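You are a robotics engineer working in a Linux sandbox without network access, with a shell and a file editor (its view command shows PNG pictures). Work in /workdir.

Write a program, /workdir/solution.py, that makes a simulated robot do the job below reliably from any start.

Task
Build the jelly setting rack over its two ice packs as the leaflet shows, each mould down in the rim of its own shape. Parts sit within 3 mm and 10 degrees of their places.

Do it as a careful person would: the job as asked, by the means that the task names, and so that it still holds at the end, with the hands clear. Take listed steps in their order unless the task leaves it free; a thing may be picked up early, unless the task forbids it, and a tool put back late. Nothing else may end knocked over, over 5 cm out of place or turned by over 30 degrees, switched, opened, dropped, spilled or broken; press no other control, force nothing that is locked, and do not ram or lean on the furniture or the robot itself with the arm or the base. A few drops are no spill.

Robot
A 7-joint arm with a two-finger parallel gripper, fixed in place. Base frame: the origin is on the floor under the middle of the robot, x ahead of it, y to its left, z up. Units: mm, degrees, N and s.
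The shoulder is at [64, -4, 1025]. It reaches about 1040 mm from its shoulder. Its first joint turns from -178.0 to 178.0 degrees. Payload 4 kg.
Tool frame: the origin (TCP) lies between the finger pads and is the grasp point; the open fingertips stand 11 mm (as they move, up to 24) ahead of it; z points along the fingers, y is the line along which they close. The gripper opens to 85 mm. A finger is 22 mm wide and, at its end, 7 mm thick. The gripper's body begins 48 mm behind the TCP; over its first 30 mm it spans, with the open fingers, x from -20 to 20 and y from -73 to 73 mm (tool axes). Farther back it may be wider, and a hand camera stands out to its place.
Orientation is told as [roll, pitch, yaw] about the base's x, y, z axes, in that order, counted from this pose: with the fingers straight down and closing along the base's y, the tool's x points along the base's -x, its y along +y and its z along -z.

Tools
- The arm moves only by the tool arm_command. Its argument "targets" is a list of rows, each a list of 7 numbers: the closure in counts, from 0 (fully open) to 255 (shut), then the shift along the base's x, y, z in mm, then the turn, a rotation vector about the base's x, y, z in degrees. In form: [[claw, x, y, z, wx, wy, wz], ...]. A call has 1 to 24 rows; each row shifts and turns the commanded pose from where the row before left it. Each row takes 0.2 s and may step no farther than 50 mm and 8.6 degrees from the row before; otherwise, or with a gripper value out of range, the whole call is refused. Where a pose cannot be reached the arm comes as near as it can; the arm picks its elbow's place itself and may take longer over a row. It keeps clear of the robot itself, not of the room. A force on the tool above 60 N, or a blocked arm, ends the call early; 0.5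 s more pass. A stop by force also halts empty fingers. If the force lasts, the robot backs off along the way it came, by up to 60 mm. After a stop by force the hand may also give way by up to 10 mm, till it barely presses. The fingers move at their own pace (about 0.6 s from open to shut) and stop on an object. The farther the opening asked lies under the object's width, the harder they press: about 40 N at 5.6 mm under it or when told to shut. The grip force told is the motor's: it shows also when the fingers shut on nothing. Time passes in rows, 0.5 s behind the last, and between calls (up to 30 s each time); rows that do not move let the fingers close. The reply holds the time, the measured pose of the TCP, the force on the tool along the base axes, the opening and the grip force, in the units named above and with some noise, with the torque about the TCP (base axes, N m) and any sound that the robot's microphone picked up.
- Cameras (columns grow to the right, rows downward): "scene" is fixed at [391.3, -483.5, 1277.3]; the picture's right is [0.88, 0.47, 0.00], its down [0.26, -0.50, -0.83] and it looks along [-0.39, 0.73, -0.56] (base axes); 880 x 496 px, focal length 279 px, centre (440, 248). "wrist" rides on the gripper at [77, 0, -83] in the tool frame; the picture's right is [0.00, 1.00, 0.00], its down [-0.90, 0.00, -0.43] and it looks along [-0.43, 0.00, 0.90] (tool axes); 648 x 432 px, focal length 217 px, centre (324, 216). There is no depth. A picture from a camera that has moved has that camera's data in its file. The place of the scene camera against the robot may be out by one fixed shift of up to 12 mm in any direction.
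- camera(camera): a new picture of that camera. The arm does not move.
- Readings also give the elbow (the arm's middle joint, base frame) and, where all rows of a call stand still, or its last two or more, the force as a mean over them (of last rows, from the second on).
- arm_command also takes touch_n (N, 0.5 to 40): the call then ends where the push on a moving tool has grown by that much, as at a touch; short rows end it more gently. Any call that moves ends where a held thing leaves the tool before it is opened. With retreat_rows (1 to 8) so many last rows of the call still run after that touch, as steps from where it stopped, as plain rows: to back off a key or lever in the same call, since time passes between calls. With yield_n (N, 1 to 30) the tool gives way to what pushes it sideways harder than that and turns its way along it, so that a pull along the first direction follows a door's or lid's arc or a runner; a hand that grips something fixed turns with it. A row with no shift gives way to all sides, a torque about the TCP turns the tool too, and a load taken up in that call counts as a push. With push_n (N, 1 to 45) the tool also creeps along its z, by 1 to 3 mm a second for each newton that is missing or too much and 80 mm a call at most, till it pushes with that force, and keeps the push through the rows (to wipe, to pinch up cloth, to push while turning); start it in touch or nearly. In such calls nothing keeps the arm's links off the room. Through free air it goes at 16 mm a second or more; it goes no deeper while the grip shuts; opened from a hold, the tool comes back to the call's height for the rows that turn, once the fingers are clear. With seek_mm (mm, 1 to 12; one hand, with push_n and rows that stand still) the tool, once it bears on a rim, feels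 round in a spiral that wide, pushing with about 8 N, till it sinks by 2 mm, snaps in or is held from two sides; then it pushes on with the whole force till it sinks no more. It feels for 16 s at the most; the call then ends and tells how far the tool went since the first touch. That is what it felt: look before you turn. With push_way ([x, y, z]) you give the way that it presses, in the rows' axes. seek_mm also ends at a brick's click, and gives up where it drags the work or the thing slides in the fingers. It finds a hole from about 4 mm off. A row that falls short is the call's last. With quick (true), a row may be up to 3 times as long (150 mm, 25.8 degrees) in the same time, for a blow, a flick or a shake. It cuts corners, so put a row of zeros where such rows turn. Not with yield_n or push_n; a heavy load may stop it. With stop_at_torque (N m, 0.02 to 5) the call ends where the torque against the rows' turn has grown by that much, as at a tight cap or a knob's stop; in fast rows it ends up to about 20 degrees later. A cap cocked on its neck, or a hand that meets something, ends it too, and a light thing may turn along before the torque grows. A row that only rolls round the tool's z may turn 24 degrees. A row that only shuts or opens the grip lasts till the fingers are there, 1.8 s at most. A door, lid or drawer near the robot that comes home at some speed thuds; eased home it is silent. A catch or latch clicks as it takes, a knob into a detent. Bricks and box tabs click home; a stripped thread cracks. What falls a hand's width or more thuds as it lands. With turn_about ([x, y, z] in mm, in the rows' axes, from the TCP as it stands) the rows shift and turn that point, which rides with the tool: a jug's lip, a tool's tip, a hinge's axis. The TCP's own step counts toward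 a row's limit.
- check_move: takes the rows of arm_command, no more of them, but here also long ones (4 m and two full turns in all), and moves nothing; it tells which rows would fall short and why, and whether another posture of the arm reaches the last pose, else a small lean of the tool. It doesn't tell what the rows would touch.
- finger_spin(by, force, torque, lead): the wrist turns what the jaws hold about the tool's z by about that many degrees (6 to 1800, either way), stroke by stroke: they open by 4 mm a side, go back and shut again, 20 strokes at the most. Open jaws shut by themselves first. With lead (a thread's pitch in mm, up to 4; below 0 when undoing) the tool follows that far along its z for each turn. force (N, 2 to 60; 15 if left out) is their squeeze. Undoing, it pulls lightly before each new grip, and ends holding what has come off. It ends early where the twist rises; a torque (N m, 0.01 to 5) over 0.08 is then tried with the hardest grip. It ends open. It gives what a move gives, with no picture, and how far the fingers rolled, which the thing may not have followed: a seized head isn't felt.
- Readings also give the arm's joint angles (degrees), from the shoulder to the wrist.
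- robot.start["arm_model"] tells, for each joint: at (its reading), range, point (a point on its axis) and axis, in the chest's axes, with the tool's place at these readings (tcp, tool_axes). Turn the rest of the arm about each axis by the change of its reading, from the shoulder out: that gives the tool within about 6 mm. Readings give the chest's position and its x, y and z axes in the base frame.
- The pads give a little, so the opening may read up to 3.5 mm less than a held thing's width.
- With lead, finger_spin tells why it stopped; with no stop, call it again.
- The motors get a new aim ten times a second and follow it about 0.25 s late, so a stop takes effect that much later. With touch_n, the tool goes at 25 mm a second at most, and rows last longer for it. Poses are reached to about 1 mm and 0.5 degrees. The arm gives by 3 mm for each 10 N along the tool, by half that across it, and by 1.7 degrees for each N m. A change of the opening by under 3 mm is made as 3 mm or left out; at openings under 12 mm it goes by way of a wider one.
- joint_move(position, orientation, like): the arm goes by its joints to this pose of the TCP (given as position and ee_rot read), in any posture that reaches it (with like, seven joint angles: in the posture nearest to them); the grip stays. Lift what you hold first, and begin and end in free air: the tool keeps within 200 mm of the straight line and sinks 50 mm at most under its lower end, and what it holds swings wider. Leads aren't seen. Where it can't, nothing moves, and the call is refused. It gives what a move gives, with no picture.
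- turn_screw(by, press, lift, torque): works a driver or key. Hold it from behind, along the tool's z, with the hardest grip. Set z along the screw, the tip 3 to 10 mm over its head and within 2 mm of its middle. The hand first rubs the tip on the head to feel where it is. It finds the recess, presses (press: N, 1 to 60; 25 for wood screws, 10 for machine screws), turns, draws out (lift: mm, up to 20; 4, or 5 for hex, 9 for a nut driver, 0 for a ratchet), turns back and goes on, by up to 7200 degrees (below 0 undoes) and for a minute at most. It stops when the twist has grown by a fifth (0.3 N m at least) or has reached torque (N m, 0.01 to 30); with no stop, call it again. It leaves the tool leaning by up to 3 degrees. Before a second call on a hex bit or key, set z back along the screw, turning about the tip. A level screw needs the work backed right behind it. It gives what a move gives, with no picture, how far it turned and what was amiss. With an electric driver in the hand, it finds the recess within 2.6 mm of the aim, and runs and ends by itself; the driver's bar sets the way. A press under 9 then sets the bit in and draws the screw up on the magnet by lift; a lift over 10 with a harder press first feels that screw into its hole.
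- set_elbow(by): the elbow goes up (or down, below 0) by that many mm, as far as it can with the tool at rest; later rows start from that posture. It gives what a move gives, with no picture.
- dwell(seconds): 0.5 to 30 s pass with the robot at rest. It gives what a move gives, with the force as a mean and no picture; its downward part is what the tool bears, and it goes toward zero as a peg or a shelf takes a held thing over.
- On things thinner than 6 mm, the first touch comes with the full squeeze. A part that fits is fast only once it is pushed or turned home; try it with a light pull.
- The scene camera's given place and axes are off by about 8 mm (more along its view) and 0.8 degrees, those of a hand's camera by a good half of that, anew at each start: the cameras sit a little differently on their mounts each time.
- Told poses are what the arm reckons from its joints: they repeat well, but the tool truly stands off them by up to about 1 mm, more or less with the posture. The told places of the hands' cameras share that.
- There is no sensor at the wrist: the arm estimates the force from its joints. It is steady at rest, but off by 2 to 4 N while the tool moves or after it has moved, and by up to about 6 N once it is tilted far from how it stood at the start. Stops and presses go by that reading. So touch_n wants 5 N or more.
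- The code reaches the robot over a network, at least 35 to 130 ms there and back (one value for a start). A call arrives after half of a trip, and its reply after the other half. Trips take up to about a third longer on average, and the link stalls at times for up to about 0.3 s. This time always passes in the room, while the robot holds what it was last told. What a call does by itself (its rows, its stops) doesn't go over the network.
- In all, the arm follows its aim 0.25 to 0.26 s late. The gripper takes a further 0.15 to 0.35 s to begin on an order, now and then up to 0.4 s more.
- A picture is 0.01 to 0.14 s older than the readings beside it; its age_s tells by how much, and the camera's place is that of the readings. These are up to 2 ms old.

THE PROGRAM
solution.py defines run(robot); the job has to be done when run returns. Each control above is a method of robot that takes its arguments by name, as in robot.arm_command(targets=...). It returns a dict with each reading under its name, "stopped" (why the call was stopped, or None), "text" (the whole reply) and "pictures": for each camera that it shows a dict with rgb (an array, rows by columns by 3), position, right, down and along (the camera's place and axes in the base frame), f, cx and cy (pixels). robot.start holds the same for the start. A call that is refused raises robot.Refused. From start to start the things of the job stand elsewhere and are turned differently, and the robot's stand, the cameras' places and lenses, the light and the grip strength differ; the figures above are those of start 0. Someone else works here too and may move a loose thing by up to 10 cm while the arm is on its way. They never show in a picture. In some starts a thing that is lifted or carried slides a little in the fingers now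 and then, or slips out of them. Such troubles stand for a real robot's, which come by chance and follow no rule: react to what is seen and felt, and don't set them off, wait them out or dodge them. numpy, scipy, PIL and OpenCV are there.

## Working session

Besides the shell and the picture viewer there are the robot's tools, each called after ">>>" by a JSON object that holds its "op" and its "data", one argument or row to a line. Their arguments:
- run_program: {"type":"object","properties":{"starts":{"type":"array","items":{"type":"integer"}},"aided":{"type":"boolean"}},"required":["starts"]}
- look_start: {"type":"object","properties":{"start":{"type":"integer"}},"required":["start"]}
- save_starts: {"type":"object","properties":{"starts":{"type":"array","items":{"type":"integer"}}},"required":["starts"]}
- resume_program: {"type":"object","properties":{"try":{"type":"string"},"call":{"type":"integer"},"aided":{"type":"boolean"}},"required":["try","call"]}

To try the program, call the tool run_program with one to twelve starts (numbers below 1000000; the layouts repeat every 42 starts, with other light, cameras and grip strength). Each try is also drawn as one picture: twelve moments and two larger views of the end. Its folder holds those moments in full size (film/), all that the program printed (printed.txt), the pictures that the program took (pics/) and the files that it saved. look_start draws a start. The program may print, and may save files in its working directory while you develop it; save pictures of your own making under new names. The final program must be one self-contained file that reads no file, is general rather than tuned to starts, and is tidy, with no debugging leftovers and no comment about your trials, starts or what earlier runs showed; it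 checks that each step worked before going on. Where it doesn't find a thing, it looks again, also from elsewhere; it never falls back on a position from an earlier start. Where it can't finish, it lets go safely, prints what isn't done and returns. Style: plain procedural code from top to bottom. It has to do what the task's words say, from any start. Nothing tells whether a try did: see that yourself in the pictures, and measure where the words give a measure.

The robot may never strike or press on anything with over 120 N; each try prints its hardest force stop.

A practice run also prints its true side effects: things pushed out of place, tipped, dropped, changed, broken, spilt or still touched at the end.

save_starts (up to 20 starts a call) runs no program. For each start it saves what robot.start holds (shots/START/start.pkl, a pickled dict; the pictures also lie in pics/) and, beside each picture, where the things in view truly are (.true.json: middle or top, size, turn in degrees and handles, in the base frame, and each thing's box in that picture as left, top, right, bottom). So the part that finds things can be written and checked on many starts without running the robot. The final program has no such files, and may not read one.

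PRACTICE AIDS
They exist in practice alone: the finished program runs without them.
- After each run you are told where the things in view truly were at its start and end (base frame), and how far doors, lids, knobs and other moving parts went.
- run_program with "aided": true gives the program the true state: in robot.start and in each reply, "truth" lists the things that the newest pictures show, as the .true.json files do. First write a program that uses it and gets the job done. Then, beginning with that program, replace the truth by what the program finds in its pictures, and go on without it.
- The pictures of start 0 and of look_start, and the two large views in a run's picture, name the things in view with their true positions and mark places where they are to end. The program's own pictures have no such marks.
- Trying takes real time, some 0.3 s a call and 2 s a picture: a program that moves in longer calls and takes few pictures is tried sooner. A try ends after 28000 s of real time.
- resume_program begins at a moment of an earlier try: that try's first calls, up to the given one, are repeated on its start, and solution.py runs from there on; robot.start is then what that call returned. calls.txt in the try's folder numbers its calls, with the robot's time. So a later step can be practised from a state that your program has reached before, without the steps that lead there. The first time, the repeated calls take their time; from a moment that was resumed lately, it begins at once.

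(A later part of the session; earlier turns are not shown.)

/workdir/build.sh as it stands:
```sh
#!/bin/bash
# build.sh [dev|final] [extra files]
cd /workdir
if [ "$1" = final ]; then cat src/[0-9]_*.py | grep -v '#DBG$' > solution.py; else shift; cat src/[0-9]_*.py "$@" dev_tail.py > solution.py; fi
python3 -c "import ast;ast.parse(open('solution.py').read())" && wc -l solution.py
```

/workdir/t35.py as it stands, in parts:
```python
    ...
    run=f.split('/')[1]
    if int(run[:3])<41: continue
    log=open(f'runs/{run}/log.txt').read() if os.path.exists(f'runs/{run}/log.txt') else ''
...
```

>>> {"op": "run_program", "data": {
  "starts": [203,123,154,160,114,120,149,110],
  "aided": true
}}

```text
start 203: the program ran to its end; ended at 786 s after 482 calls; force stops 0; side effects: none; picture: runs/043_start203/film.png
truly, at the start (base frame, mm): ice pan middle [674.0, 364.0, 759.0], turned -70.0 degrees; flat ice pack middle [480.0, 458.0, 753.0], turned -90.0 degrees; flat ice pack middle [480.0, 382.0, 753.0], turned -90.0 degrees; mould deck middle [513.0, 703.0, 761.0], turned -83.0 degrees; deep heart mould middle [586.0, 137.0, 755.0], turned -94.0 degrees; deep heart mould middle [511.0, 141.0, 755.0], turned -94.0 degrees; deep star mould middle [502.0, -9.0, 755.0], turned -94.0 degrees; deep star mould middle [661.0, 132.0, 755.0], turned -94.0 degrees; deep leaf mould middle [650.0, -18.0, 755.0], turned -94.0 degrees; deep leaf mould middle [575.0, -13.0, 755.0], turned -94.0 degrees; mould deck middle [668.0, 723.0, 761.0], turned -83.0 degrees; deep square mould middle [729.0, 53.0, 755.0], turned -94.0 degrees; deep square mould middle [654.0, 57.0, 755.0], turned -94.0 degrees; deep triangle mould middle [509.0, 66.0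, 755.0], turned -94.0 degrees; deep triangle mould middle [738.0, 127.0, 755.0], turned -94.0 degrees; deep hexagon mould middle [580.0, 62.0, 755.0], turned -94.0 degrees
truly, at the end (base frame, mm): ice pan middle [674.0, 364.0, 759.0], turned -70.0 degrees; mould deck middle [674.0, 364.0, 786.0], turned -70.0 degrees; deep heart mould middle [659.0, 297.0, 783.0], turned 110.0 degrees; deep star mould middle [641.0, 350.0, 783.0], turned -106.0 degrees; deep leaf mould middle [620.0, 406.0, 783.0], turned -70.0 degrees; mould deck middle [674.0, 364.0, 846.0], turned -70.0 degrees; deep square mould middle [659.0, 296.0, 843.0], turned -70.0 degrees; deep square mould middle [689.0, 431.0, 843.0], turned -69.0 degrees; deep triangle mould middle [713.0, 378.0, 843.0], turned -70.0 degrees; deep triangle mould middle [643.0, 349.0, 843.0], turned -130.0 degrees; deep hexagon mould middle [729.0, 322.0, 843.0], turned -129.0 degrees; deep hexagon mould middle [619.0, 406.0, 843.0], turned -70.0 degrees; rack leg middle [692.0, 475.0, 803.0], turned -40.0 degrees; rack leg middle [656.0, 253.0, 803.0], turned -100.0 degrees; rack leg middle [588.0, 437.0, 803.0], turned -98.0 degrees; rack leg middle [759.0, 291.0, 803.0], turned -100.0 degrees
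The rack is built.

start 123: the program ran to its end; ended at 798 s after 483 calls; force stops 0; side effects: none; picture: runs/043_start123/film.png
truly, at the start (base frame, mm): ice pan middle [731.0, 270.0, 759.0], turned 80.0 degrees; flat ice pack middle [526.0, 358.0, 753.0], turned -90.0 degrees; flat ice pack middle [526.0, 282.0, 753.0], turned -90.0 degrees; mould deck middle [550.0, 602.0, 761.0], turned -92.0 degrees; deep heart mould middle [623.0, 22.0, 755.0], turned -90.0 degrees; deep heart mould middle [548.0, 22.0, 755.0], turned -90.0 degrees; deep star mould middle [549.0, -129.0, 755.0], turned -90.0 degrees; deep star mould middle [699.0, 21.0, 755.0], turned -90.0 degrees; deep leaf mould middle [697.0, -128.0, 755.0], turned -90.0 degrees; deep leaf mould middle [622.0, -128.0, 755.0], turned -90.0 degrees; mould deck middle [706.0, 596.0, 761.0], turned -92.0 degrees; deep square mould middle [772.0, -53.0, 755.0], turned -90.0 degrees; deep square mould middle [697.0, -53.0, 755.0], turned -90.0 degrees; deep triangle mould middle [551.0, -53.0, 755.0], turned -90.0 degrees; deep triangle mould middle [776.0, 22.0, 755.0], turned -90.0 degrees; deep hexagon mould middle [622.0, -53.0, 755.0], turned -90.0 degrees
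truly, at the end (base frame, mm): ice pan middle [731.0, 270.0, 759.0], turned 80.0 degrees; mould deck middle [730.0, 269.0, 786.0], turned -100.0 degrees; deep heart mould middle [684.0, 219.0, 783.0], turned 81.0 degrees; deep star mould middle [695.0, 276.0, 783.0], turned -64.0 degrees; deep leaf mould middle [704.0, 334.0, 783.0], turned 80.0 degrees; mould deck middle [731.0, 269.0, 846.0], turned -100.0 degrees; deep square mould middle [778.0, 320.0, 843.0], turned -101.0 degrees; deep square mould middle [684.0, 219.0, 843.0], turned -101.0 degrees; deep triangle mould middle [772.0, 262.0, 843.0], turned -101.0 degrees; deep triangle mould middle [698.0, 279.0, 843.0], turned -40.0 degrees; deep hexagon mould middle [757.0, 206.0, 843.0], turned -100.0 degrees; deep hexagon mould middle [705.0, 334.0, 843.0], turned -101.0 degrees; rack leg middle [767.0, 163.0, 803.0], turned -99.0 degrees; rack leg middle [659.0, 182.0, 803.0], turned -99.0 degrees; rack leg middle [802.0, 356.0, 803.0], turned -130.0 degrees; rack leg middle [694.0, 375.0, 803.0], turned -99.0 degrees
Setback: the jaws missed the triangle.
The rack is built.

start 154: the program ran to its end; ended at 791 s after 486 calls; force stops 0; side effects: none; picture: runs/043_start154/film.png
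truly, at the start (base frame, mm): ice pan middle [687.0, 208.0, 759.0], turned -86.0 degrees; flat ice pack middle [522.0, 322.0, 753.0], turned -94.0 degrees; flat ice pack middle [516.0, 246.0, 753.0], turned -94.0 degrees; mould deck middle [547.0, 544.0, 761.0], turned -91.0 degrees; deep heart mould middle [622.0, -18.0, 755.0], turned -90.0 degrees; deep heart mould middle [547.0, -19.0, 755.0], turned -90.0 degrees; deep star mould middle [548.0, -169.0, 755.0], turned -90.0 degrees; deep star mould middle [698.0, -18.0, 755.0], turned -90.0 degrees; deep leaf mould middle [697.0, -168.0, 755.0], turned -90.0 degrees; deep leaf mould middle [622.0, -168.0, 755.0], turned -90.0 degrees; mould deck middle [703.0, 540.0, 761.0], turned -91.0 degrees; deep square mould middle [771.0, -92.0, 755.0], turned -90.0 degrees; deep square mould middle [696.0, -93.0, 755.0], turned -90.0 degrees; deep triangle mould middle [551.0, -93.0, 755.0], turned -90.0 degrees; deep triangle mould middle [775.0, -17.0, 755.0], turned -90.0 degrees; deep hexagon mould middle [621.0, -93.0, 755.0], turned -90.0 degrees
truly, at the end (base frame, mm): ice pan middle [687.0, 208.0, 759.0], turned -86.0 degrees; mould deck middle [687.0, 209.0, 786.0], turned -86.0 degrees; deep heart mould middle [654.0, 149.0, 783.0], turned 94.0 degrees; deep star mould middle [652.0, 206.0, 783.0], turned -122.0 degrees; deep leaf mould middle [647.0, 264.0, 783.0], turned -86.0 degrees; mould deck middle [688.0, 208.0, 846.0], turned -86.0 degrees; deep square mould middle [721.0, 269.0, 843.0], turned -86.0 degrees; deep square mould middle [655.0, 148.0, 843.0], turned -87.0 degrees; deep triangle mould middle [652.0, 210.0, 843.0], turned -26.0 degrees; deep triangle mould middle [729.0, 212.0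, 843.0], turned -86.0 degrees; deep hexagon mould middle [729.0, 153.0, 843.0], turned -86.0 degrees; deep hexagon mould middle [647.0, 264.0, 843.0], turned -86.0 degrees; rack leg middle [626.0, 303.0, 803.0], turned -90.0 degrees; rack leg middle [749.0, 114.0, 803.0], turned -90.0 degrees; rack leg middle [736.0, 310.0, 803.0], turned -90.0 degrees; rack leg middle [639.0, 106.0, 803.0], turned -90.0 degrees
Setback: the fingers came down on something at the star.
The rack is built.

start 160: the program ran to its end; ended at 760 s after 474 calls; force stops 0; side effects: none; picture: runs/043_start160/film.png
truly, at the start (base frame, mm): ice pan middle [731.0, 264.0, 759.0], turned -85.0 degrees; flat ice pack middle [533.0, 361.0, 753.0], turned -88.0 degrees; flat ice pack middle [537.0, 285.0, 753.0], turned -88.0 degrees; mould deck middle [581.0, 579.0, 761.0], turned -93.0 degrees; deep heart mould middle [626.0, 1.0, 755.0], turned -89.0 degrees; deep heart mould middle [551.0, 1.0, 755.0], turned -89.0 degrees; deep star mould middle [553.0, -150.0, 755.0], turned -89.0 degrees; deep star mould middle [701.0, 2.0, 755.0], turned -89.0 degrees; deep leaf mould middle [701.0, -147.0, 755.0], turned -89.0 degrees; deep leaf mould middle [626.0, -148.0, 755.0], turned -89.0 degrees; mould deck middle [737.0, 572.0, 761.0], turned -93.0 degrees; deep square mould middle [775.0, -72.0, 755.0], turned -89.0 degrees; deep square mould middle [700.0, -73.0, 755.0], turned -89.0 degrees; deep triangle mould middle [555.0, -74.0, 755.0], turned -89.0 degrees; deep triangle mould middle [779.0, 4.0, 755.0], turned -89.0 degrees; deep hexagon mould middle [625.0, -74.0, 755.0], turned -89.0 degrees
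truly, at the end (base frame, mm): ice pan middle [731.0, 264.0, 759.0], turned -85.0 degrees; mould deck middle [731.0, 264.0, 786.0], turned -85.0 degrees; deep heart mould middle [699.0, 203.0, 783.0], turned 95.0 degrees; deep star mould middle [695.0, 259.0, 783.0], turned -121.0 degrees; deep leaf mould middle [688.0, 318.0, 783.0], turned -85.0 degrees; deep leaf mould middle [772.0, 210.0, 783.0], turned -84.0 degrees; mould deck middle [730.0, 264.0, 846.0], turned -85.0 degrees; deep square mould middle [762.0, 324.0, 843.0], turned -85.0 degrees; deep square mould middle [699.0, 203.0, 843.0], turned -84.0 degrees; deep triangle mould middle [696.0, 265.0, 843.0], turned -25.0 degrees; deep triangle mould middle [766.0, 264.0, 843.0], turned 154.0 degrees; deep hexagon mould middle [688.0, 319.0, 843.0], turned -85.0 degrees; deep hexagon mould middle [772.0, 209.0, 843.0], turned -84.0 degrees; rack leg middle [667.0, 357.0, 803.0], turned -83.0 degrees; rack leg middle [794.0, 172.0, 803.0], turned -82.0 degrees; rack leg middle [685.0, 162.0, 803.0], turned -83.0 degrees
The rack is built.

start 114: the program ran to its end; ended at 752 s after 472 calls; force stops 0; side effects: none; picture: runs/043_start114/film.png
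truly, at the start (base frame, mm): ice pan middle [620.0, 261.0, 759.0], turned -102.0 degrees; flat ice pack middle [434.0, 365.0, 753.0], turned -88.0 degrees; flat ice pack middle [437.0, 289.0, 753.0], turned -88.0 degrees; mould deck middle [457.0, 608.0, 761.0], turned -93.0 degrees; deep heart mould middle [517.0, 36.0, 755.0], turned -91.0 degrees; deep heart mould middle [442.0, 37.0, 755.0], turned -91.0 degrees; deep star mould middle [440.0, -113.0, 755.0], turned -91.0 degrees; deep star mould middle [593.0, 34.0, 755.0], turned -91.0 degrees; deep leaf mould middle [588.0, -116.0, 755.0], turned -91.0 degrees; deep leaf mould middle [513.0, -114.0, 755.0], turned -91.0 degrees; mould deck middle [613.0, 601.0, 761.0], turned -93.0 degrees; deep square mould middle [664.0, -42.0, 755.0], turned -91.0 degrees; deep square mould middle [589.0, -41.0, 755.0], turned -91.0 degrees; deep triangle mould middle [444.0, -38.0, 755.0], turned -91.0 degrees; deep triangle mould middle [670.0, 33.0, 755.0], turned -91.0 degrees; deep hexagon mould middle [514.0, -39.0, 755.0], turned -91.0 degrees
truly, at the end (base frame, mm): ice pan middle [620.0, 261.0, 759.0], turned -102.0 degrees; mould deck middle [620.0, 261.0, 786.0], turned -101.0 degrees; deep heart mould middle [572.0, 211.0, 783.0], turned 78.0 degrees; deep star mould middle [585.0, 269.0, 783.0], turned -65.0 degrees; deep leaf mould middle [595.0, 325.0, 783.0], turned -101.0 degrees; mould deck middle [620.0, 261.0, 846.0], turned -102.0 degrees; deep square mould middle [668.0, 310.0, 843.0], turned -102.0 degrees; deep square mould middle [572.0, 212.0, 843.0], turned -102.0 degrees; deep triangle mould middle [587.0, 272.0, 843.0], turned -42.0 degrees; deep triangle mould middle [661.0, 253.0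, 843.0], turned -102.0 degrees; deep hexagon mould middle [644.0, 197.0, 843.0], turned -102.0 degrees; deep hexagon mould middle [596.0, 326.0, 843.0], turned -102.0 degrees; rack leg middle [694.0, 346.0, 803.0], turned -99.0 degrees; rack leg middle [586.0, 368.0, 803.0], turned -99.0 degrees; rack leg middle [654.0, 154.0, 803.0], turned -99.0 degrees; rack leg middle [546.0, 176.0, 803.0], turned -99.0 degrees
The rack is built.

start 120: the program ran to its end; ended at 774 s after 462 calls; force stops 0; side effects: none; picture: runs/043_start120/film.png
truly, at the start (base frame, mm): ice pan middle [566.0, 232.0, 759.0], turned -108.0 degrees; flat ice pack middle [368.0, 308.0, 753.0], turned -88.0 degrees; flat ice pack middle [371.0, 232.0, 753.0], turned -88.0 degrees; mould deck middle [428.0, 546.0, 761.0], turned -80.0 degrees; deep heart mould middle [472.0, -36.0, 755.0], turned -90.0 degrees; deep heart mould middle [397.0, -35.0, 755.0], turned -90.0 degrees; deep star mould middle [396.0, -185.0, 755.0], turned -90.0 degrees; deep star mould middle [548.0, -36.0, 755.0], turned -90.0 degrees; deep leaf mould middle [545.0, -186.0, 755.0], turned -90.0 degrees; deep leaf mould middle [470.0, -186.0, 755.0], turned -90.0 degrees; mould deck middle [581.0, 573.0, 761.0], turned -80.0 degrees; deep square mould middle [620.0, -112.0, 755.0], turned -90.0 degrees; deep square mould middle [545.0, -111.0, 755.0], turned -90.0 degrees; deep triangle mould middle [400.0, -110.0, 755.0], turned -90.0 degrees; deep triangle mould middle [625.0, -37.0, 755.0], turned -90.0 degrees; deep hexagon mould middle [470.0, -111.0, 755.0], turned -90.0 degrees
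truly, at the end (base frame, mm): ice pan middle [566.0, 232.0, 759.0], turned -108.0 degrees; mould deck middle [566.0, 232.0, 786.0], turned -108.0 degrees; deep heart mould middle [513.0, 188.0, 783.0], turned 73.0 degrees; deep star mould middle [531.0, 243.0, 783.0], turned -72.0 degrees; deep leaf mould middle [547.0, 298.0, 783.0], turned -107.0 degrees; mould deck middle [566.0, 232.0, 846.0], turned -107.0 degrees; deep square mould middle [514.0, 187.0, 843.0], turned -107.0 degrees; deep square mould middle [619.0, 276.0, 843.0], turned -107.0 degrees; deep triangle mould middle [534.0, 245.0, 843.0], turned -47.0 degrees; deep triangle mould middle [605.0, 219.0, 843.0], turned -107.0 degrees; deep hexagon mould middle [584.0, 165.0, 843.0], turned -107.0 degrees; deep hexagon mould middle [548.0, 298.0, 843.0], turned -107.0 degrees; rack leg middle [589.0, 122.0, 803.0], turned -106.0 degrees; rack leg middle [543.0, 342.0, 803.0], turned -75.0 degrees; rack leg middle [484.0, 155.0, 803.0], turned -76.0 degrees; rack leg middle [647.0, 309.0, 803.0], turned -76.0 degrees
The rack is built.

start 149: the program ran to its end; ended at 765 s after 462 calls; force stops 0; side effects: none; picture: runs/043_start149/film.png
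truly, at the start (base frame, mm): ice pan middle [743.0, 312.0, 759.0], turned -80.0 degrees; flat ice pack middle [538.0, 406.0, 753.0], turned -95.0 degrees; flat ice pack middle [531.0, 330.0, 753.0], turned -95.0 degrees; mould deck middle [566.0, 638.0, 761.0], turned -92.0 degrees; deep heart mould middle [619.0, 66.0, 755.0], turned -88.0 degrees; deep heart mould middle [544.0, 63.0, 755.0], turned -88.0 degrees; deep star mould middle [551.0, -87.0, 755.0], turned -88.0 degrees; deep star mould middle [695.0, 68.0, 755.0], turned -88.0 degrees; deep leaf mould middle [699.0, -81.0, 755.0], turned -88.0 degrees; deep leaf mould middle [624.0, -84.0, 755.0], turned -88.0 degrees; mould deck middle [722.0, 633.0, 761.0], turned -92.0 degrees; deep square mould middle [771.0, -4.0, 755.0], turned -88.0 degrees; deep square mould middle [696.0, -7.0, 755.0], turned -88.0 degrees; deep triangle mould middle [550.0, -12.0, 755.0], turned -88.0 degrees; deep triangle mould middle [772.0, 72.0, 755.0], turned -88.0 degrees; deep hexagon mould middle [621.0, -9.0, 755.0], turned -88.0 degrees
truly, at the end (base frame, mm): ice pan middle [743.0, 312.0, 759.0], turned -80.0 degrees; mould deck middle [742.0, 311.0, 786.0], turned -80.0 degrees; deep heart mould middle [716.0, 249.0, 783.0], turned 100.0 degrees; deep star mould middle [707.0, 304.0, 783.0], turned -116.0 degrees; deep leaf mould middle [790.0, 261.0, 783.0], turned -80.0 degrees; deep leaf mould middle [696.0, 362.0, 783.0], turned -80.0 degrees; mould deck middle [741.0, 312.0, 846.0], turned -80.0 degrees; deep square mould middle [768.0, 376.0, 843.0], turned -79.0 degrees; deep square mould middle [716.0, 248.0, 843.0], turned -80.0 degrees; deep triangle mould middle [707.0, 309.0, 843.0], turned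 -20.0 degrees; deep triangle mould middle [783.0, 319.0, 843.0], turned -80.0 degrees; deep hexagon mould middle [789.0, 261.0, 843.0], turned -140.0 degrees; deep hexagon mould middle [695.0, 362.0, 843.0], turned -79.0 degrees; rack leg middle [670.0, 398.0, 803.0], turned -85.0 degrees; rack leg middle [705.0, 205.0, 803.0], turned -84.0 degrees; rack leg middle [779.0, 418.0, 803.0], turned -85.0 degrees
The rack is built.

start 110: the program ran to its end; ended at 757 s after 466 calls; force stops 0; side effects: none; picture: runs/043_start110/film.png
truly, at the start (base frame, mm): ice pan middle [626.0, 255.0, 759.0], turned 96.0 degrees; flat ice pack middle [451.0, 374.0, 753.0], turned -91.0 degrees; flat ice pack middle [450.0, 298.0, 753.0], turned -91.0 degrees; mould deck middle [470.0, 595.0, 761.0], turned -86.0 degrees; deep heart mould middle [522.0, 27.0, 755.0], turned -92.0 degrees; deep heart mould middle [447.0, 29.0, 755.0], turned -92.0 degrees; deep star mould middle [443.0, -121.0, 755.0], turned -92.0 degrees; deep star mould middle [597.0, 24.0, 755.0], turned -92.0 degrees; deep leaf mould middle [592.0, -125.0, 755.0], turned -92.0 degrees; deep leaf mould middle [517.0, -123.0, 755.0], turned -92.0 degrees; mould deck middle [626.0, 606.0, 761.0], turned -86.0 degrees; deep square mould middle [669.0, -52.0, 755.0], turned -92.0 degrees; deep square mould middle [594.0, -50.0, 755.0], turned -92.0 degrees; deep triangle mould middle [448.0, -46.0, 755.0], turned -92.0 degrees; deep triangle mould middle [675.0, 23.0, 755.0], turned -92.0 degrees; deep hexagon mould middle [519.0, -48.0, 755.0], turned -92.0 degrees
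truly, at the end (base frame, mm): ice pan middle [626.0, 255.0, 759.0], turned 96.0 degrees; mould deck middle [626.0, 255.0, 786.0], turned -84.0 degrees; deep heart mould middle [595.0, 194.0, 783.0], turned 95.0 degrees; deep star mould middle [591.0, 253.0, 783.0], turned -48.0 degrees; deep leaf mould middle [583.0, 308.0, 783.0], turned -84.0 degrees; mould deck middle [626.0, 255.0, 846.0], turned -84.0 degrees; deep square mould middle [596.0, 194.0, 843.0], turned -84.0 degrees; deep square mould middle [656.0, 317.0, 843.0], turned -84.0 degrees; deep triangle mould middle [591.0, 256.0, 843.0], turned -24.0 degrees; deep triangle mould middle [668.0, 259.0, 843.0], turned -84.0 degrees; deep hexagon mould middle [669.0, 202.0, 843.0], turned -84.0 degrees; deep hexagon mould middle [584.0, 309.0, 843.0], turned -84.0 degrees; rack leg middle [691.0, 163.0, 803.0], turned -85.0 degrees; rack leg middle [561.0, 346.0, 803.0], turned -85.0 degrees; rack leg middle [670.0, 358.0, 803.0], turned -85.0 degrees; rack leg middle [582.0, 152.0, 803.0], turned -85.0 degrees
The rack is built.
```

```bash
cd /workdir; sed -i 's/<41: continue/<43: continue/' t35.py; python3 t35.py; ./lg.sh $(ls runs | grep ^043) | grep -v -E "AIM|PULL 0"
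```

```text
[[ 0.   0.  -0.9 -0.4  0.   0.  -0.6  0.   0.2  0.5  0.9  0.5]
 [ 0.   0.  -0.2 -0.2  0.   0.  -0.5  0.4  0.1  0.2  0.8  0.3]
 [ 0.   0.  -0.4  0.   0.   0.  -0.3  0.   0.3 -0.6  1.7  0.6]
 [-1.  -1.  -0.1 -0.6  0.  -1.  -0.1 -1.2  0.1 -0.6  1.1  0.4]
 [-1.  -1.  -0.6 -0.1 -2.   0.  -0.9 -0.1 -0.9 -0.2  1.4  0.3]
 [ 0.   1.  -0.5  0.5  1.   0.   0.4  0.4  0.7  0.6  1.3  0.3]
 [ 0.   0.  -0.4  0.  -1.   0.  -0.9  0.8 -0.4  0.1  1.3  0.5]
 [ 0.   0.  -0.7 -0.2  0.   0.  -0.4 -0.5  0.2 -0.2  0.8  0.3]]
aim 1 8 runs 43.0 43.0
  white x true mean -0.25 sd 0.43 | mine mean -0.47 sd 0.25 | slope -0.40 corr -0.23
  white y true mean -0.12 sd 0.60 | mine mean -0.13 sd 0.30 | slope 1.53 corr 0.76
  teal x true mean -0.25 sd 0.83 | mine mean -0.42 sd 0.40 | slope 1.73 corr 0.84
  teal y true mean -0.12 sd 0.33 | mine mean -0.01 sd 0.57 | slope 0.45 corr 0.78
  upper mean [ 0.04 -0.03] sd [0.45 0.43] scatter 0.41 worst [1.7 1.4 1.3 1.3 1.1 0.9 0.8 0.8]
== 043_start110
  held star firm [0.2 0.1 -0.2 | -0.0 1.7 0.6] q 0.88 slid [0.2 0.1 -0.2 | -0.0 1.7 0.6] q 0.88 26 || deep star mould [ 1.1 0.4 -2.1] yaw -19 tilt 5 mine 0.1 26
  CHECK post [-1.2 3.2 4.2] turn 0.0 tilt 2.1 q 0.81 61
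  nearby triangle (670.1 22.7 743.1 y-1.5 t0.0) -> (623.4 14.4 743.1 y115.4 t0.0) q 0.95
  nearby triangle (623.4 14.4 743.1 y-4.6 t0.0) -> (598.8 9.8 743.1 y115.6 t0.0) q 0.95
  The rack is built.
  real seconds 781.7141933441162 cpu 106.873934667 sim None
== 043_start114
  held pack firm [-0.4 -0.4 0.2 | -0.1 -0.4 -0.2] q 0.95 slid [-0.4 -0.4 0.2 | -0.1 -0.4 -0.2] q 0.95 13 || flat ice pack [ 1.4 0.3 -0.7] yaw 0 tilt 0 mine 0.4 13
  NO COLOUR
  nearby square (664.0 -41.5 742.9 y-1.1 t0.0) -> (606.1 -122.2 742.9 y0.7 t0.0) q 0.98
  The rack is built.
  real seconds 742.140745639801 cpu 104.767993267 sim None
== 043_start120
  CHECK post [-0.4 3.5 1.8] turn 0.0 tilt 0.0 q 0.68 62
  The rack is built.
  real seconds 780.4564263820648 cpu 109.381188891 sim None
== 043_start123
  held heart firm [0.4 -0.3 0.3 | -0.2 0.6 0.7] q 0.88 slid [0.4 -0.3 0.3 | -0.2 0.6 0.7] q 0.88 38 || deep heart mould [-0.2 1.6 -0.1] yaw -1 tilt 0 mine 0.1 38
  CHECK post [-2.7 5. 9.2] turn 0.0 tilt 2.2 q 0.71 61
  held teal deck firm [0.5 -0.5 -0.2 | 0.0 0.2 0.1] q 0.73 slid [0.8 -0.5 -0.6 | 0.1 0.0 0.2] q 0.74 66 || mould deck [-0.9 1. -1.1] yaw 0 tilt 0 mine 0.2 66
  Setback: the jaws missed the triangle.
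  fallen triangle (741.0 36.8 743.6 y-0.7 t0.0) 0.98
  fallen triangle (740.8 36.9 743.9 y-0.6 t0.7) 0.98
  fallen triangle (739.9 35.4 745.0 y0.0 t3.7) 0.94
  SEARCH triangle (741.3 37.0 742.6 y-0.6 t0.0) q 0.98
  held square firm [-0.5 -0.1 -0.6 | -0.0 -0.5 0.5] q 0.59 slid [-0.5 -0.1 -0.6 | -0.0 -0.5 0.5] q 0.59 92 || deep square mould [ 1.9 1.6 -1.6] yaw 1 tilt 7 mine 0.1 92
  The rack is built.
  real seconds 821.2888541221619 cpu 113.86556191 sim None
== 043_start149
  lowered left 1.6 [0.4 0.5 1.6] [-0. -0.4
  CHECK post [-0.5 1.1 2.2] turn 0.0 tilt 1.5 q 0.78 61
  PULL 75 (722.1 632.7 743.1 y88.1 t0.0)
  The rack is built.
  real seconds 743.1593708992004 cpu 105.065715047 sim None
== 043_start154
  Setback: the fingers came down on something at the star.
  fallen star (571.3 -150.5 742.8 y0.4 t0.7) 0.98
  fallen star (571.2 -150.6 743.0 y0.4 t0.7) 0.98
  SEARCH star (571.5 -150.6 743.3 y0.1 t0.0) q 0.98
  lowered left 1.6 [ 1. -0. 1.6] [-0.2 0.1
  The rack is built.
  real seconds 772.5143830776215 cpu 114.317550579 sim None
== 043_start160
  lowered left 2.2 [0.4 0.7 2.2] [-0.1 -0.
  CHECK post [-0.8 2.3 2.9] turn 0.0 tilt 2.6 q 0.85 61
  PULL 75 (736.5 572.0 743.7 y87.3 t0.0)
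  nearby triangle (773.6 3.9 743.7 y0.7 t0.0) -> (692.2 -21.0 743.7 y88.3 t0.0) q 0.93
  The rack is built.
  real seconds 784.7942304611206 cpu 102.420487763 sim None
== 043_start203
  CHECK post [0.7 1.7 2.9] turn 0.0 tilt 2.3 q 0.75 61
  CHECK post [-0.6 2. 2.5] turn 0.0 tilt 1.6 q 0.77 61
  PULL 150 (666.9 722.4 743.0 y97.4 t0.0)
  nearby teal deck (518.8 703.3 743.0 y97.4 t0.0) -> (531.0 707.9 743.0 y96.8 t0.0) q 0.71
  The rack is built.
  real seconds 765.6440289020538 cpu 113.638097719 sim None
```

```bash
cd /workdir && cp -r src src_v13 && ./build.sh final && cp solution.py final_v2.py && md5sum solution.py && grep -c DBG solution.py; awk 'length>120' solution.py | wc -l; python3 -m pyflakes solution.py 2>&1 | head; diff final_v1.py solution.py; ls runs | grep -E "start1[0-9]{3}" | head
```

```text
1452 solution.py
21dcb73d04668fbc66cb08ac14fe2290  solution.py
0
0
python3.13: No module named pyflakes
73c73
< HOVER, HEADROOM, PLAY, TIGHT, ATTEMPTS = 40, 16, 0.6, 0.7, 8
---
> HOVER, HEADROOM, PLAY, DRIFT, TIGHT, ATTEMPTS = 40, 16, 0.6, 0.3, 0.7, 8
556,558c556,559
<     """For each edge point, up to 1: how well the picture shows it. Chance gives about 0."""
<     strength = edge_strength(view, edges, where, np.zeros(1))[2][:, 0]
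<     return np.tanh((strength - 0.03 * ~edges["tone"].any(1)) / 0.04)
---
>     """For each edge point, up to 1: how well the picture shows it. Chance gives about 0, and so does glare."""
>     pixels, _, strength = edge_strength(view, edges, where, np.zeros(1))
>     glare = (sample(view["rgb"], pixels[None])[0] > 0.95 * state["balance"]).all(1)
>     return np.tanh((strength[:, 0] - 0.03 * ~(edges["tone"].any(1) | glare)) / 0.04)
1111c1112
<     """Books a level move of a part. If it is a long one, or a deck's, what is below has moved with it."""
---
>     """Books a level move of a part. If that takes it out of its seat, what is below has moved with it."""
1115c1116
<     while thing["on"] is not None and (apart(old, where) > 6 or thing["kind"] in RIMS):
---
>     while thing["on"] is not None and apart(change @ pose_of(thing), base_of(thing) @ thing["seat"]) > 3:
1219c1220,1221
<     """A seat's pose, shifted within its play so that the offsets of the parts below it do not add up."""
---
>     """A seat's pose, shifted within its play so that the offsets of the parts below it, and the
>     arm's outward drift on the way down, do not add up."""
1224c1226
<     return pose(*unit(pull) * min(np.linalg.norm(pull), PLAY)) @ place
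---
>     return pose(*unit(pull) * min(np.linalg.norm(pull), PLAY) - unit(place[:2, 3]) * DRIFT) @ place
1233c1235
<         view = look_from(aside)
---
>         view, known = look_from(aside), pose_of(support)
1235c1237,1238
<         keep_track(support, view)
---
>         if keep_track(support, view) < 2:
>             slide_to(support, known)
1284c1287
<     if kind != "teal deck":  # it hides the deck below it
---
>     if kind != "teal deck":  # it hides the deck below it, and the white one hides most of the pan
1286c1289
<         if sureness > CONVINCING:
---
>         if sureness > CONVINCING and (kind != "white deck" or apart(below, pose_of(support)) > 3):
1292a1296,1297
>         return False
>     if kind == "post" and not has_colour(thing, views, where):  # an empty socket shares some of a post's edges
```

View /workdir/runs/043_start123/film.png

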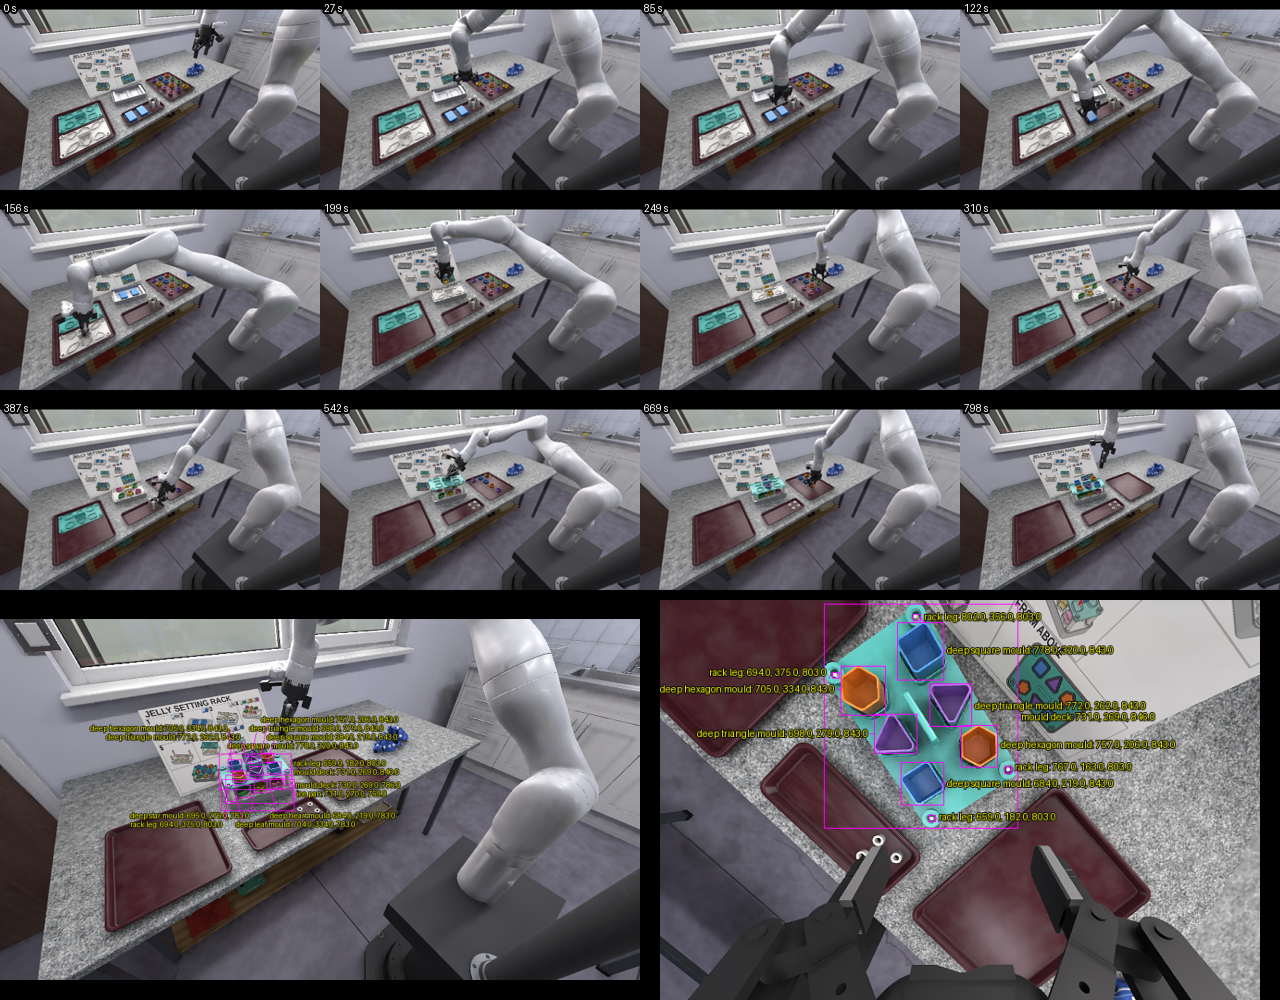

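>>> {"op": "run_program", "data": {
  "starts": [1008,1009,1010,1011,1012,1013,1014,1015]
}}

```text
start 1008: the program ran to its end; ended at 731 s after 469 calls; force stops 0; side effects: none; picture: runs/044_start1008/film.png
truly, at the start (base frame, mm): ice pan middle [690.0, 289.0, 759.0], turned -92.0 degrees; flat ice pack middle [473.0, 370.0, 753.0], turned -85.0 degrees; flat ice pack middle [479.0, 294.0, 753.0], turned -85.0 degrees; mould deck middle [530.0, 621.0, 761.0], turned -100.0 degrees; deep heart mould middle [563.0, 13.0, 755.0], turned -83.0 degrees; deep heart mould middle [489.0, 4.0, 755.0], turned -83.0 degrees; deep star mould middle [508.0, -145.0, 755.0], turned -83.0 degrees; deep star mould middle [638.0, 22.0, 755.0], turned -83.0 degrees; deep leaf mould middle [655.0, -126.0, 755.0], turned -83.0 degrees; deep leaf mould middle [580.0, -136.0, 755.0], turned -83.0 degrees; mould deck middle [684.0, 595.0, 761.0], turned -100.0 degrees; deep square mould middle [720.0, -43.0, 755.0], turned -83.0 degrees; deep square mould middle [646.0, -52.0, 755.0], turned -83.0 degrees; deep triangle mould middle [501.0, -70.0, 755.0], turned -83.0 degrees; deep triangle mould middle [715.0, 32.0, 755.0], turned -83.0 degrees; deep hexagon mould middle [571.0, -61.0, 755.0], turned -83.0 degrees
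truly, at the end (base frame, mm): ice pan middle [690.0, 289.0, 759.0], turned -92.0 degrees; mould deck middle [689.0, 289.0, 786.0], turned -92.0 degrees; deep heart mould middle [650.0, 233.0, 783.0], turned 88.0 degrees; deep star mould middle [654.0, 291.0, 783.0], turned -56.0 degrees; deep leaf mould middle [655.0, 349.0, 783.0], turned -92.0 degrees; mould deck middle [689.0, 289.0, 846.0], turned -92.0 degrees; deep square mould middle [729.0, 345.0, 843.0], turned -92.0 degrees; deep square mould middle [650.0, 232.0, 843.0], turned -92.0 degrees; deep triangle mould middle [655.0, 294.0, 843.0], turned -33.0 degrees; deep triangle mould middle [731.0, 287.0, 843.0], turned -90.0 degrees; deep hexagon mould middle [655.0, 348.0, 843.0], turned -92.0 degrees; deep hexagon mould middle [725.0, 230.0, 843.0], turned -92.0 degrees; rack leg middle [740.0, 189.0, 803.0], turned -88.0 degrees; rack leg middle [631.0, 193.0, 803.0], turned -86.0 degrees; rack leg middle [748.0, 384.0, 803.0], turned -88.0 degrees; rack leg middle [639.0, 389.0, 803.0], turned -87.0 degrees
The rack is built.

start 1009: the program ran to its end; ended at 705 s after 467 calls; force stops 0; side effects: none; picture: runs/044_start1009/film.png
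truly, at the start (base frame, mm): ice pan middle [535.0, 265.0, 759.0], turned -88.0 degrees; flat ice pack middle [380.0, 358.0, 753.0], turned -90.0 degrees; flat ice pack middle [380.0, 282.0, 753.0], turned -90.0 degrees; mould deck middle [437.0, 617.0, 761.0], turned -95.0 degrees; deep heart mould middle [474.0, 32.0, 755.0], turned -86.0 degrees; deep heart mould middle [399.0, 26.0, 755.0], turned -86.0 degrees; deep star mould middle [410.0, -124.0, 755.0], turned -86.0 degrees; deep star mould middle [549.0, 37.0, 755.0], turned -86.0 degrees; deep leaf mould middle [558.0, -113.0, 755.0], turned -86.0 degrees; deep leaf mould middle [483.0, -118.0, 755.0], turned -86.0 degrees; mould deck middle [592.0, 604.0, 761.0], turned -95.0 degrees; deep square mould middle [628.0, -33.0, 755.0], turned -86.0 degrees; deep square mould middle [553.0, -38.0, 755.0], turned -86.0 degrees; deep triangle mould middle [408.0, -48.0, 755.0], turned -86.0 degrees; deep triangle mould middle [627.0, 43.0, 755.0], turned -86.0 degrees; deep hexagon mould middle [478.0, -43.0, 755.0], turned -86.0 degrees
truly, at the end (base frame, mm): ice pan middle [535.0, 265.0, 759.0], turned -88.0 degrees; mould deck middle [536.0, 266.0, 786.0], turned -88.0 degrees; deep heart mould middle [501.0, 207.0, 783.0], turned 93.0 degrees; deep star mould middle [500.0, 265.0, 783.0], turned -52.0 degrees; deep leaf mould middle [496.0, 322.0, 783.0], turned -88.0 degrees; mould deck middle [535.0, 265.0, 846.0], turned -87.0 degrees; deep square mould middle [570.0, 324.0, 843.0], turned -88.0 degrees; deep square mould middle [501.0, 205.0, 843.0], turned -87.0 degrees; deep triangle mould middle [500.0, 267.0, 843.0], turned -27.0 degrees; deep triangle mould middle [577.0, 268.0, 843.0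], turned -87.0 degrees; deep hexagon mould middle [575.0, 209.0, 843.0], turned -87.0 degrees; deep hexagon mould middle [496.0, 322.0, 843.0], turned -87.0 degrees; rack leg middle [477.0, 361.0, 803.0], turned -88.0 degrees; rack leg middle [595.0, 170.0, 803.0], turned -87.0 degrees; rack leg middle [485.0, 165.0, 803.0], turned -87.0 degrees; rack leg middle [586.0, 365.0, 803.0], turned -87.0 degrees
The rack is built.

start 1010: the program ran to its end; ended at 738 s after 479 calls; force stops 0; side effects: none; picture: runs/044_start1010/film.png
truly, at the start (base frame, mm): ice pan middle [694.0, 302.0, 759.0], turned 90.0 degrees; flat ice pack middle [468.0, 419.0, 753.0], turned -86.0 degrees; flat ice pack middle [473.0, 343.0, 753.0], turned -86.0 degrees; mould deck middle [496.0, 652.0, 761.0], turned -92.0 degrees; deep heart mould middle [579.0, 78.0, 755.0], turned -92.0 degrees; deep heart mould middle [504.0, 80.0, 755.0], turned -92.0 degrees; deep star mould middle [501.0, -70.0, 755.0], turned -92.0 degrees; deep star mould middle [655.0, 76.0, 755.0], turned -92.0 degrees; deep leaf mould middle [649.0, -74.0, 755.0], turned -92.0 degrees; deep leaf mould middle [574.0, -72.0, 755.0], turned -92.0 degrees; mould deck middle [652.0, 647.0, 761.0], turned -92.0 degrees; deep square mould middle [726.0, -1.0, 755.0], turned -92.0 degrees; deep square mould middle [651.0, 1.0, 755.0], turned -92.0 degrees; deep triangle mould middle [506.0, 5.0, 755.0], turned -92.0 degrees; deep triangle mould middle [732.0, 74.0, 755.0], turned -92.0 degrees; deep hexagon mould middle [576.0, 3.0, 755.0], turned -92.0 degrees
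truly, at the end (base frame, mm): ice pan middle [694.0, 302.0, 759.0], turned 90.0 degrees; mould deck middle [694.0, 301.0, 786.0], turned -90.0 degrees; deep heart mould middle [657.0, 243.0, 783.0], turned 90.0 degrees; deep star mould middle [658.0, 302.0, 783.0], turned -53.0 degrees; deep leaf mould middle [656.0, 359.0, 783.0], turned -89.0 degrees; mould deck middle [694.0, 302.0, 846.0], turned -89.0 degrees; deep square mould middle [659.0, 243.0, 843.0], turned -90.0 degrees; deep square mould middle [731.0, 359.0, 843.0], turned -90.0 degrees; deep triangle mould middle [659.0, 305.0, 843.0], turned -30.0 degrees; deep triangle mould middle [736.0, 302.0, 843.0], turned -89.0 degrees; deep hexagon mould middle [656.0, 358.0, 843.0], turned -89.0 degrees; deep hexagon mould middle [731.0, 243.0, 843.0], turned -90.0 degrees; rack leg middle [639.0, 399.0, 803.0], turned -86.0 degrees; rack leg middle [640.0, 203.0, 803.0], turned -86.0 degrees; rack leg middle [748.0, 399.0, 803.0], turned -117.0 degrees; rack leg middle [750.0, 204.0, 803.0], turned -117.0 degrees
The rack is built.

start 1011: the program ran to its end; ended at 759 s after 470 calls; force stops 0; side effects: none; picture: runs/044_start1011/film.png
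truly, at the start (base frame, mm): ice pan middle [671.0, 285.0, 759.0], turned -99.0 degrees; flat ice pack middle [493.0, 363.0, 753.0], turned -91.0 degrees; flat ice pack middle [491.0, 287.0, 753.0], turned -91.0 degrees; mould deck middle [526.0, 580.0, 761.0], turned -93.0 degrees; deep heart mould middle [566.0, 12.0, 755.0], turned -84.0 degrees; deep heart mould middle [492.0, 4.0, 755.0], turned -84.0 degrees; deep star mould middle [509.0, -145.0, 755.0], turned -84.0 degrees; deep star mould middle [641.0, 20.0, 755.0], turned -84.0 degrees; deep leaf mould middle [656.0, -129.0, 755.0], turned -84.0 degrees; deep leaf mould middle [582.0, -137.0, 755.0], turned -84.0 degrees; mould deck middle [681.0, 572.0, 761.0], turned -93.0 degrees; deep square mould middle [722.0, -46.0, 755.0], turned -84.0 degrees; deep square mould middle [648.0, -54.0, 755.0], turned -84.0 degrees; deep triangle mould middle [503.0, -70.0, 755.0], turned -84.0 degrees; deep triangle mould middle [718.0, 29.0, 755.0], turned -84.0 degrees; deep hexagon mould middle [573.0, -62.0, 755.0], turned -84.0 degrees
truly, at the end (base frame, mm): ice pan middle [671.0, 285.0, 759.0], turned -99.0 degrees; mould deck middle [670.0, 286.0, 786.0], turned -99.0 degrees; deep heart mould middle [625.0, 234.0, 783.0], turned 81.0 degrees; deep star mould middle [635.0, 291.0, 783.0], turned -63.0 degrees; deep leaf mould middle [642.0, 348.0, 783.0], turned -99.0 degrees; mould deck middle [670.0, 286.0, 846.0], turned -99.0 degrees; deep square mould middle [625.0, 234.0, 843.0], turned -99.0 degrees; deep square mould middle [716.0, 337.0, 843.0], turned -99.0 degrees; deep triangle mould middle [637.0, 294.0, 843.0], turned -39.0 degrees; deep triangle mould middle [712.0, 280.0, 843.0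], turned -99.0 degrees; deep hexagon mould middle [642.0, 348.0, 843.0], turned -99.0 degrees; deep hexagon mould middle [698.0, 222.0, 843.0], turned -39.0 degrees; rack leg middle [631.0, 391.0, 803.0], turned -100.0 degrees; rack leg middle [709.0, 180.0, 803.0], turned -100.0 degrees; rack leg middle [740.0, 374.0, 803.0], turned -100.0 degrees; rack leg middle [601.0, 197.0, 803.0], turned -100.0 degrees
The rack is built.

start 1012: the program ran to its end; ended at 771 s after 479 calls; force stops 0; side effects: none; picture: runs/044_start1012/film.png
truly, at the start (base frame, mm): ice pan middle [668.0, 314.0, 759.0], turned -103.0 degrees; flat ice pack middle [490.0, 414.0, 753.0], turned -94.0 degrees; flat ice pack middle [486.0, 338.0, 753.0], turned -94.0 degrees; mould deck middle [525.0, 646.0, 761.0], turned -85.0 degrees; deep heart mould middle [579.0, 84.0, 755.0], turned -94.0 degrees; deep heart mould middle [505.0, 90.0, 755.0], turned -94.0 degrees; deep star mould middle [493.0, -60.0, 755.0], turned -94.0 degrees; deep star mould middle [654.0, 78.0, 755.0], turned -94.0 degrees; deep leaf mould middle [641.0, -71.0, 755.0], turned -94.0 degrees; deep leaf mould middle [566.0, -65.0, 755.0], turned -94.0 degrees; mould deck middle [680.0, 660.0, 761.0], turned -85.0 degrees; deep square mould middle [722.0, -2.0, 755.0], turned -94.0 degrees; deep square mould middle [647.0, 4.0, 755.0], turned -94.0 degrees; deep triangle mould middle [502.0, 15.0, 755.0], turned -94.0 degrees; deep triangle mould middle [732.0, 73.0, 755.0], turned -94.0 degrees; deep hexagon mould middle [572.0, 10.0, 755.0], turned -94.0 degrees
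truly, at the end (base frame, mm): ice pan middle [668.0, 314.0, 759.0], turned -103.0 degrees; mould deck middle [668.0, 314.0, 786.0], turned -103.0 degrees; deep heart mould middle [619.0, 265.0, 783.0], turned 77.0 degrees; deep star mould middle [634.0, 322.0, 783.0], turned -66.0 degrees; deep leaf mould middle [645.0, 378.0, 783.0], turned -103.0 degrees; mould deck middle [668.0, 314.0, 846.0], turned -103.0 degrees; deep square mould middle [619.0, 265.0, 843.0], turned -104.0 degrees; deep square mould middle [717.0, 362.0, 843.0], turned -103.0 degrees; deep triangle mould middle [636.0, 325.0, 843.0], turned -43.0 degrees; deep triangle mould middle [708.0, 305.0, 843.0], turned -103.0 degrees; deep hexagon mould middle [691.0, 249.0, 843.0], turned -103.0 degrees; deep hexagon mould middle [645.0, 378.0, 843.0], turned -103.0 degrees; rack leg middle [593.0, 230.0, 803.0], turned -106.0 degrees; rack leg middle [700.0, 205.0, 803.0], turned -106.0 degrees; rack leg middle [744.0, 397.0, 803.0], turned -106.0 degrees; rack leg middle [637.0, 421.0, 803.0], turned -106.0 degrees
The rack is built.

start 1013: the program ran to its end; ended at 754 s after 474 calls; force stops 0; side effects: none; picture: runs/044_start1013/film.png
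truly, at the start (base frame, mm): ice pan middle [686.0, 295.0, 759.0], turned -92.0 degrees; flat ice pack middle [500.0, 366.0, 753.0], turned -89.0 degrees; flat ice pack middle [501.0, 290.0, 753.0], turned -89.0 degrees; mould deck middle [528.0, 584.0, 761.0], turned -88.0 degrees; deep heart mould middle [576.0, 41.0, 755.0], turned -95.0 degrees; deep heart mould middle [502.0, 47.0, 755.0], turned -95.0 degrees; deep star mould middle [489.0, -103.0, 755.0], turned -95.0 degrees; deep star mould middle [651.0, 34.0, 755.0], turned -95.0 degrees; deep leaf mould middle [637.0, -115.0, 755.0], turned -95.0 degrees; deep leaf mould middle [562.0, -109.0, 755.0], turned -95.0 degrees; mould deck middle [684.0, 590.0, 761.0], turned -88.0 degrees; deep square mould middle [718.0, -47.0, 755.0], turned -95.0 degrees; deep square mould middle [643.0, -40.0, 755.0], turned -95.0 degrees; deep triangle mould middle [498.0, -28.0, 755.0], turned -95.0 degrees; deep triangle mould middle [729.0, 28.0, 755.0], turned -95.0 degrees; deep hexagon mould middle [569.0, -34.0, 755.0], turned -95.0 degrees
truly, at the end (base frame, mm): ice pan middle [686.0, 295.0, 759.0], turned -92.0 degrees; mould deck middle [686.0, 295.0, 786.0], turned -92.0 degrees; deep heart mould middle [648.0, 238.0, 783.0], turned 88.0 degrees; deep star mould middle [651.0, 297.0, 783.0], turned -56.0 degrees; deep leaf mould middle [650.0, 354.0, 783.0], turned -91.0 degrees; mould deck middle [686.0, 295.0, 846.0], turned -91.0 degrees; deep square mould middle [725.0, 352.0, 843.0], turned -91.0 degrees; deep square mould middle [648.0, 238.0, 843.0], turned -91.0 degrees; deep triangle mould middle [652.0, 299.0, 843.0], turned -31.0 degrees; deep triangle mould middle [728.0, 293.0, 843.0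], turned -91.0 degrees; deep hexagon mould middle [650.0, 354.0, 843.0], turned -91.0 degrees; deep hexagon mould middle [722.0, 236.0, 843.0], turned -91.0 degrees; rack leg middle [739.0, 196.0, 803.0], turned -90.0 degrees; rack leg middle [629.0, 198.0, 803.0], turned -90.0 degrees; rack leg middle [744.0, 391.0, 803.0], turned -90.0 degrees; rack leg middle [634.0, 394.0, 803.0], turned -90.0 degrees
The rack is built.

start 1014: the program ran to its end; ended at 701 s after 454 calls; force stops 0; side effects: none; picture: runs/044_start1014/film.png
truly, at the start (base frame, mm): ice pan middle [632.0, 273.0, 759.0], turned -84.0 degrees; flat ice pack middle [454.0, 364.0, 753.0], turned -93.0 degrees; flat ice pack middle [449.0, 288.0, 753.0], turned -93.0 degrees; mould deck middle [441.0, 605.0, 761.0], turned -91.0 degrees; deep heart mould middle [527.0, 40.0, 755.0], turned -93.0 degrees; deep heart mould middle [452.0, 44.0, 755.0], turned -93.0 degrees; deep star mould middle [445.0, -106.0, 755.0], turned -93.0 degrees; deep star mould middle [602.0, 36.0, 755.0], turned -93.0 degrees; deep leaf mould middle [593.0, -114.0, 755.0], turned -93.0 degrees; deep leaf mould middle [518.0, -110.0, 755.0], turned -93.0 degrees; mould deck middle [597.0, 603.0, 761.0], turned -91.0 degrees; deep square mould middle [672.0, -42.0, 755.0], turned -93.0 degrees; deep square mould middle [597.0, -39.0, 755.0], turned -93.0 degrees; deep triangle mould middle [451.0, -31.0, 755.0], turned -93.0 degrees; deep triangle mould middle [680.0, 32.0, 755.0], turned -93.0 degrees; deep hexagon mould middle [522.0, -35.0, 755.0], turned -93.0 degrees
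truly, at the end (base frame, mm): ice pan middle [632.0, 273.0, 759.0], turned -84.0 degrees; mould deck middle [632.0, 273.0, 786.0], turned -84.0 degrees; deep heart mould middle [601.0, 211.0, 783.0], turned 96.0 degrees; deep star mould middle [597.0, 268.0, 783.0], turned -120.0 degrees; deep leaf mould middle [590.0, 327.0, 783.0], turned -84.0 degrees; mould deck middle [632.0, 273.0, 846.0], turned -84.0 degrees; deep square mould middle [602.0, 211.0, 843.0], turned -84.0 degrees; deep square mould middle [664.0, 333.0, 843.0], turned -84.0 degrees; deep triangle mould middle [597.0, 273.0, 843.0], turned -24.0 degrees; deep triangle mould middle [674.0, 277.0, 843.0], turned -85.0 degrees; deep hexagon mould middle [675.0, 218.0, 843.0], turned -85.0 degrees; deep hexagon mould middle [590.0, 327.0, 843.0], turned -84.0 degrees; rack leg middle [697.0, 181.0, 803.0], turned -87.0 degrees; rack leg middle [568.0, 364.0, 803.0], turned -88.0 degrees; rack leg middle [678.0, 375.0, 803.0], turned -87.0 degrees; rack leg middle [587.0, 170.0, 803.0], turned -88.0 degrees
The rack is built.

start 1015: the program ran to its end; ended at 737 s after 458 calls; force stops 0; side effects: none; picture: runs/044_start1015/film.png
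truly, at the start (base frame, mm): ice pan middle [701.0, 218.0, 759.0], turned -85.0 degrees; flat ice pack middle [530.0, 308.0, 753.0], turned -90.0 degrees; flat ice pack middle [530.0, 232.0, 753.0], turned -90.0 degrees; mould deck middle [571.0, 518.0, 761.0], turned -87.0 degrees; deep heart mould middle [624.0, -37.0, 755.0], turned -88.0 degrees; deep heart mould middle [549.0, -40.0, 755.0], turned -88.0 degrees; deep star mould middle [556.0, -190.0, 755.0], turned -88.0 degrees; deep star mould middle [699.0, -34.0, 755.0], turned -88.0 degrees; deep leaf mould middle [704.0, -184.0, 755.0], turned -88.0 degrees; deep leaf mould middle [629.0, -187.0, 755.0], turned -88.0 degrees; mould deck middle [727.0, 527.0, 761.0], turned -87.0 degrees; deep square mould middle [776.0, -106.0, 755.0], turned -88.0 degrees; deep square mould middle [701.0, -109.0, 755.0], turned -88.0 degrees; deep triangle mould middle [555.0, -115.0, 755.0], turned -88.0 degrees; deep triangle mould middle [777.0, -31.0, 755.0], turned -88.0 degrees; deep hexagon mould middle [626.0, -112.0, 755.0], turned -88.0 degrees
truly, at the end (base frame, mm): ice pan middle [701.0, 218.0, 759.0], turned -85.0 degrees; mould deck middle [701.0, 218.0, 786.0], turned -85.0 degrees; deep heart mould middle [668.0, 159.0, 783.0], turned 95.0 degrees; deep star mould middle [666.0, 216.0, 783.0], turned -49.0 degrees; deep leaf mould middle [660.0, 273.0, 783.0], turned -85.0 degrees; mould deck middle [701.0, 218.0, 846.0], turned -86.0 degrees; deep square mould middle [733.0, 278.0, 843.0], turned -85.0 degrees; deep square mould middle [668.0, 157.0, 843.0], turned -85.0 degrees; deep triangle mould middle [667.0, 219.0, 843.0], turned -26.0 degrees; deep triangle mould middle [743.0, 222.0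, 843.0], turned -85.0 degrees; deep hexagon mould middle [661.0, 273.0, 843.0], turned -85.0 degrees; deep hexagon mould middle [743.0, 163.0, 843.0], turned -86.0 degrees; rack leg middle [764.0, 124.0, 803.0], turned -85.0 degrees; rack leg middle [654.0, 116.0, 803.0], turned -86.0 degrees; rack leg middle [748.0, 320.0, 803.0], turned -86.0 degrees; rack leg middle [638.0, 311.0, 803.0], turned -85.0 degrees
The rack is built.
```

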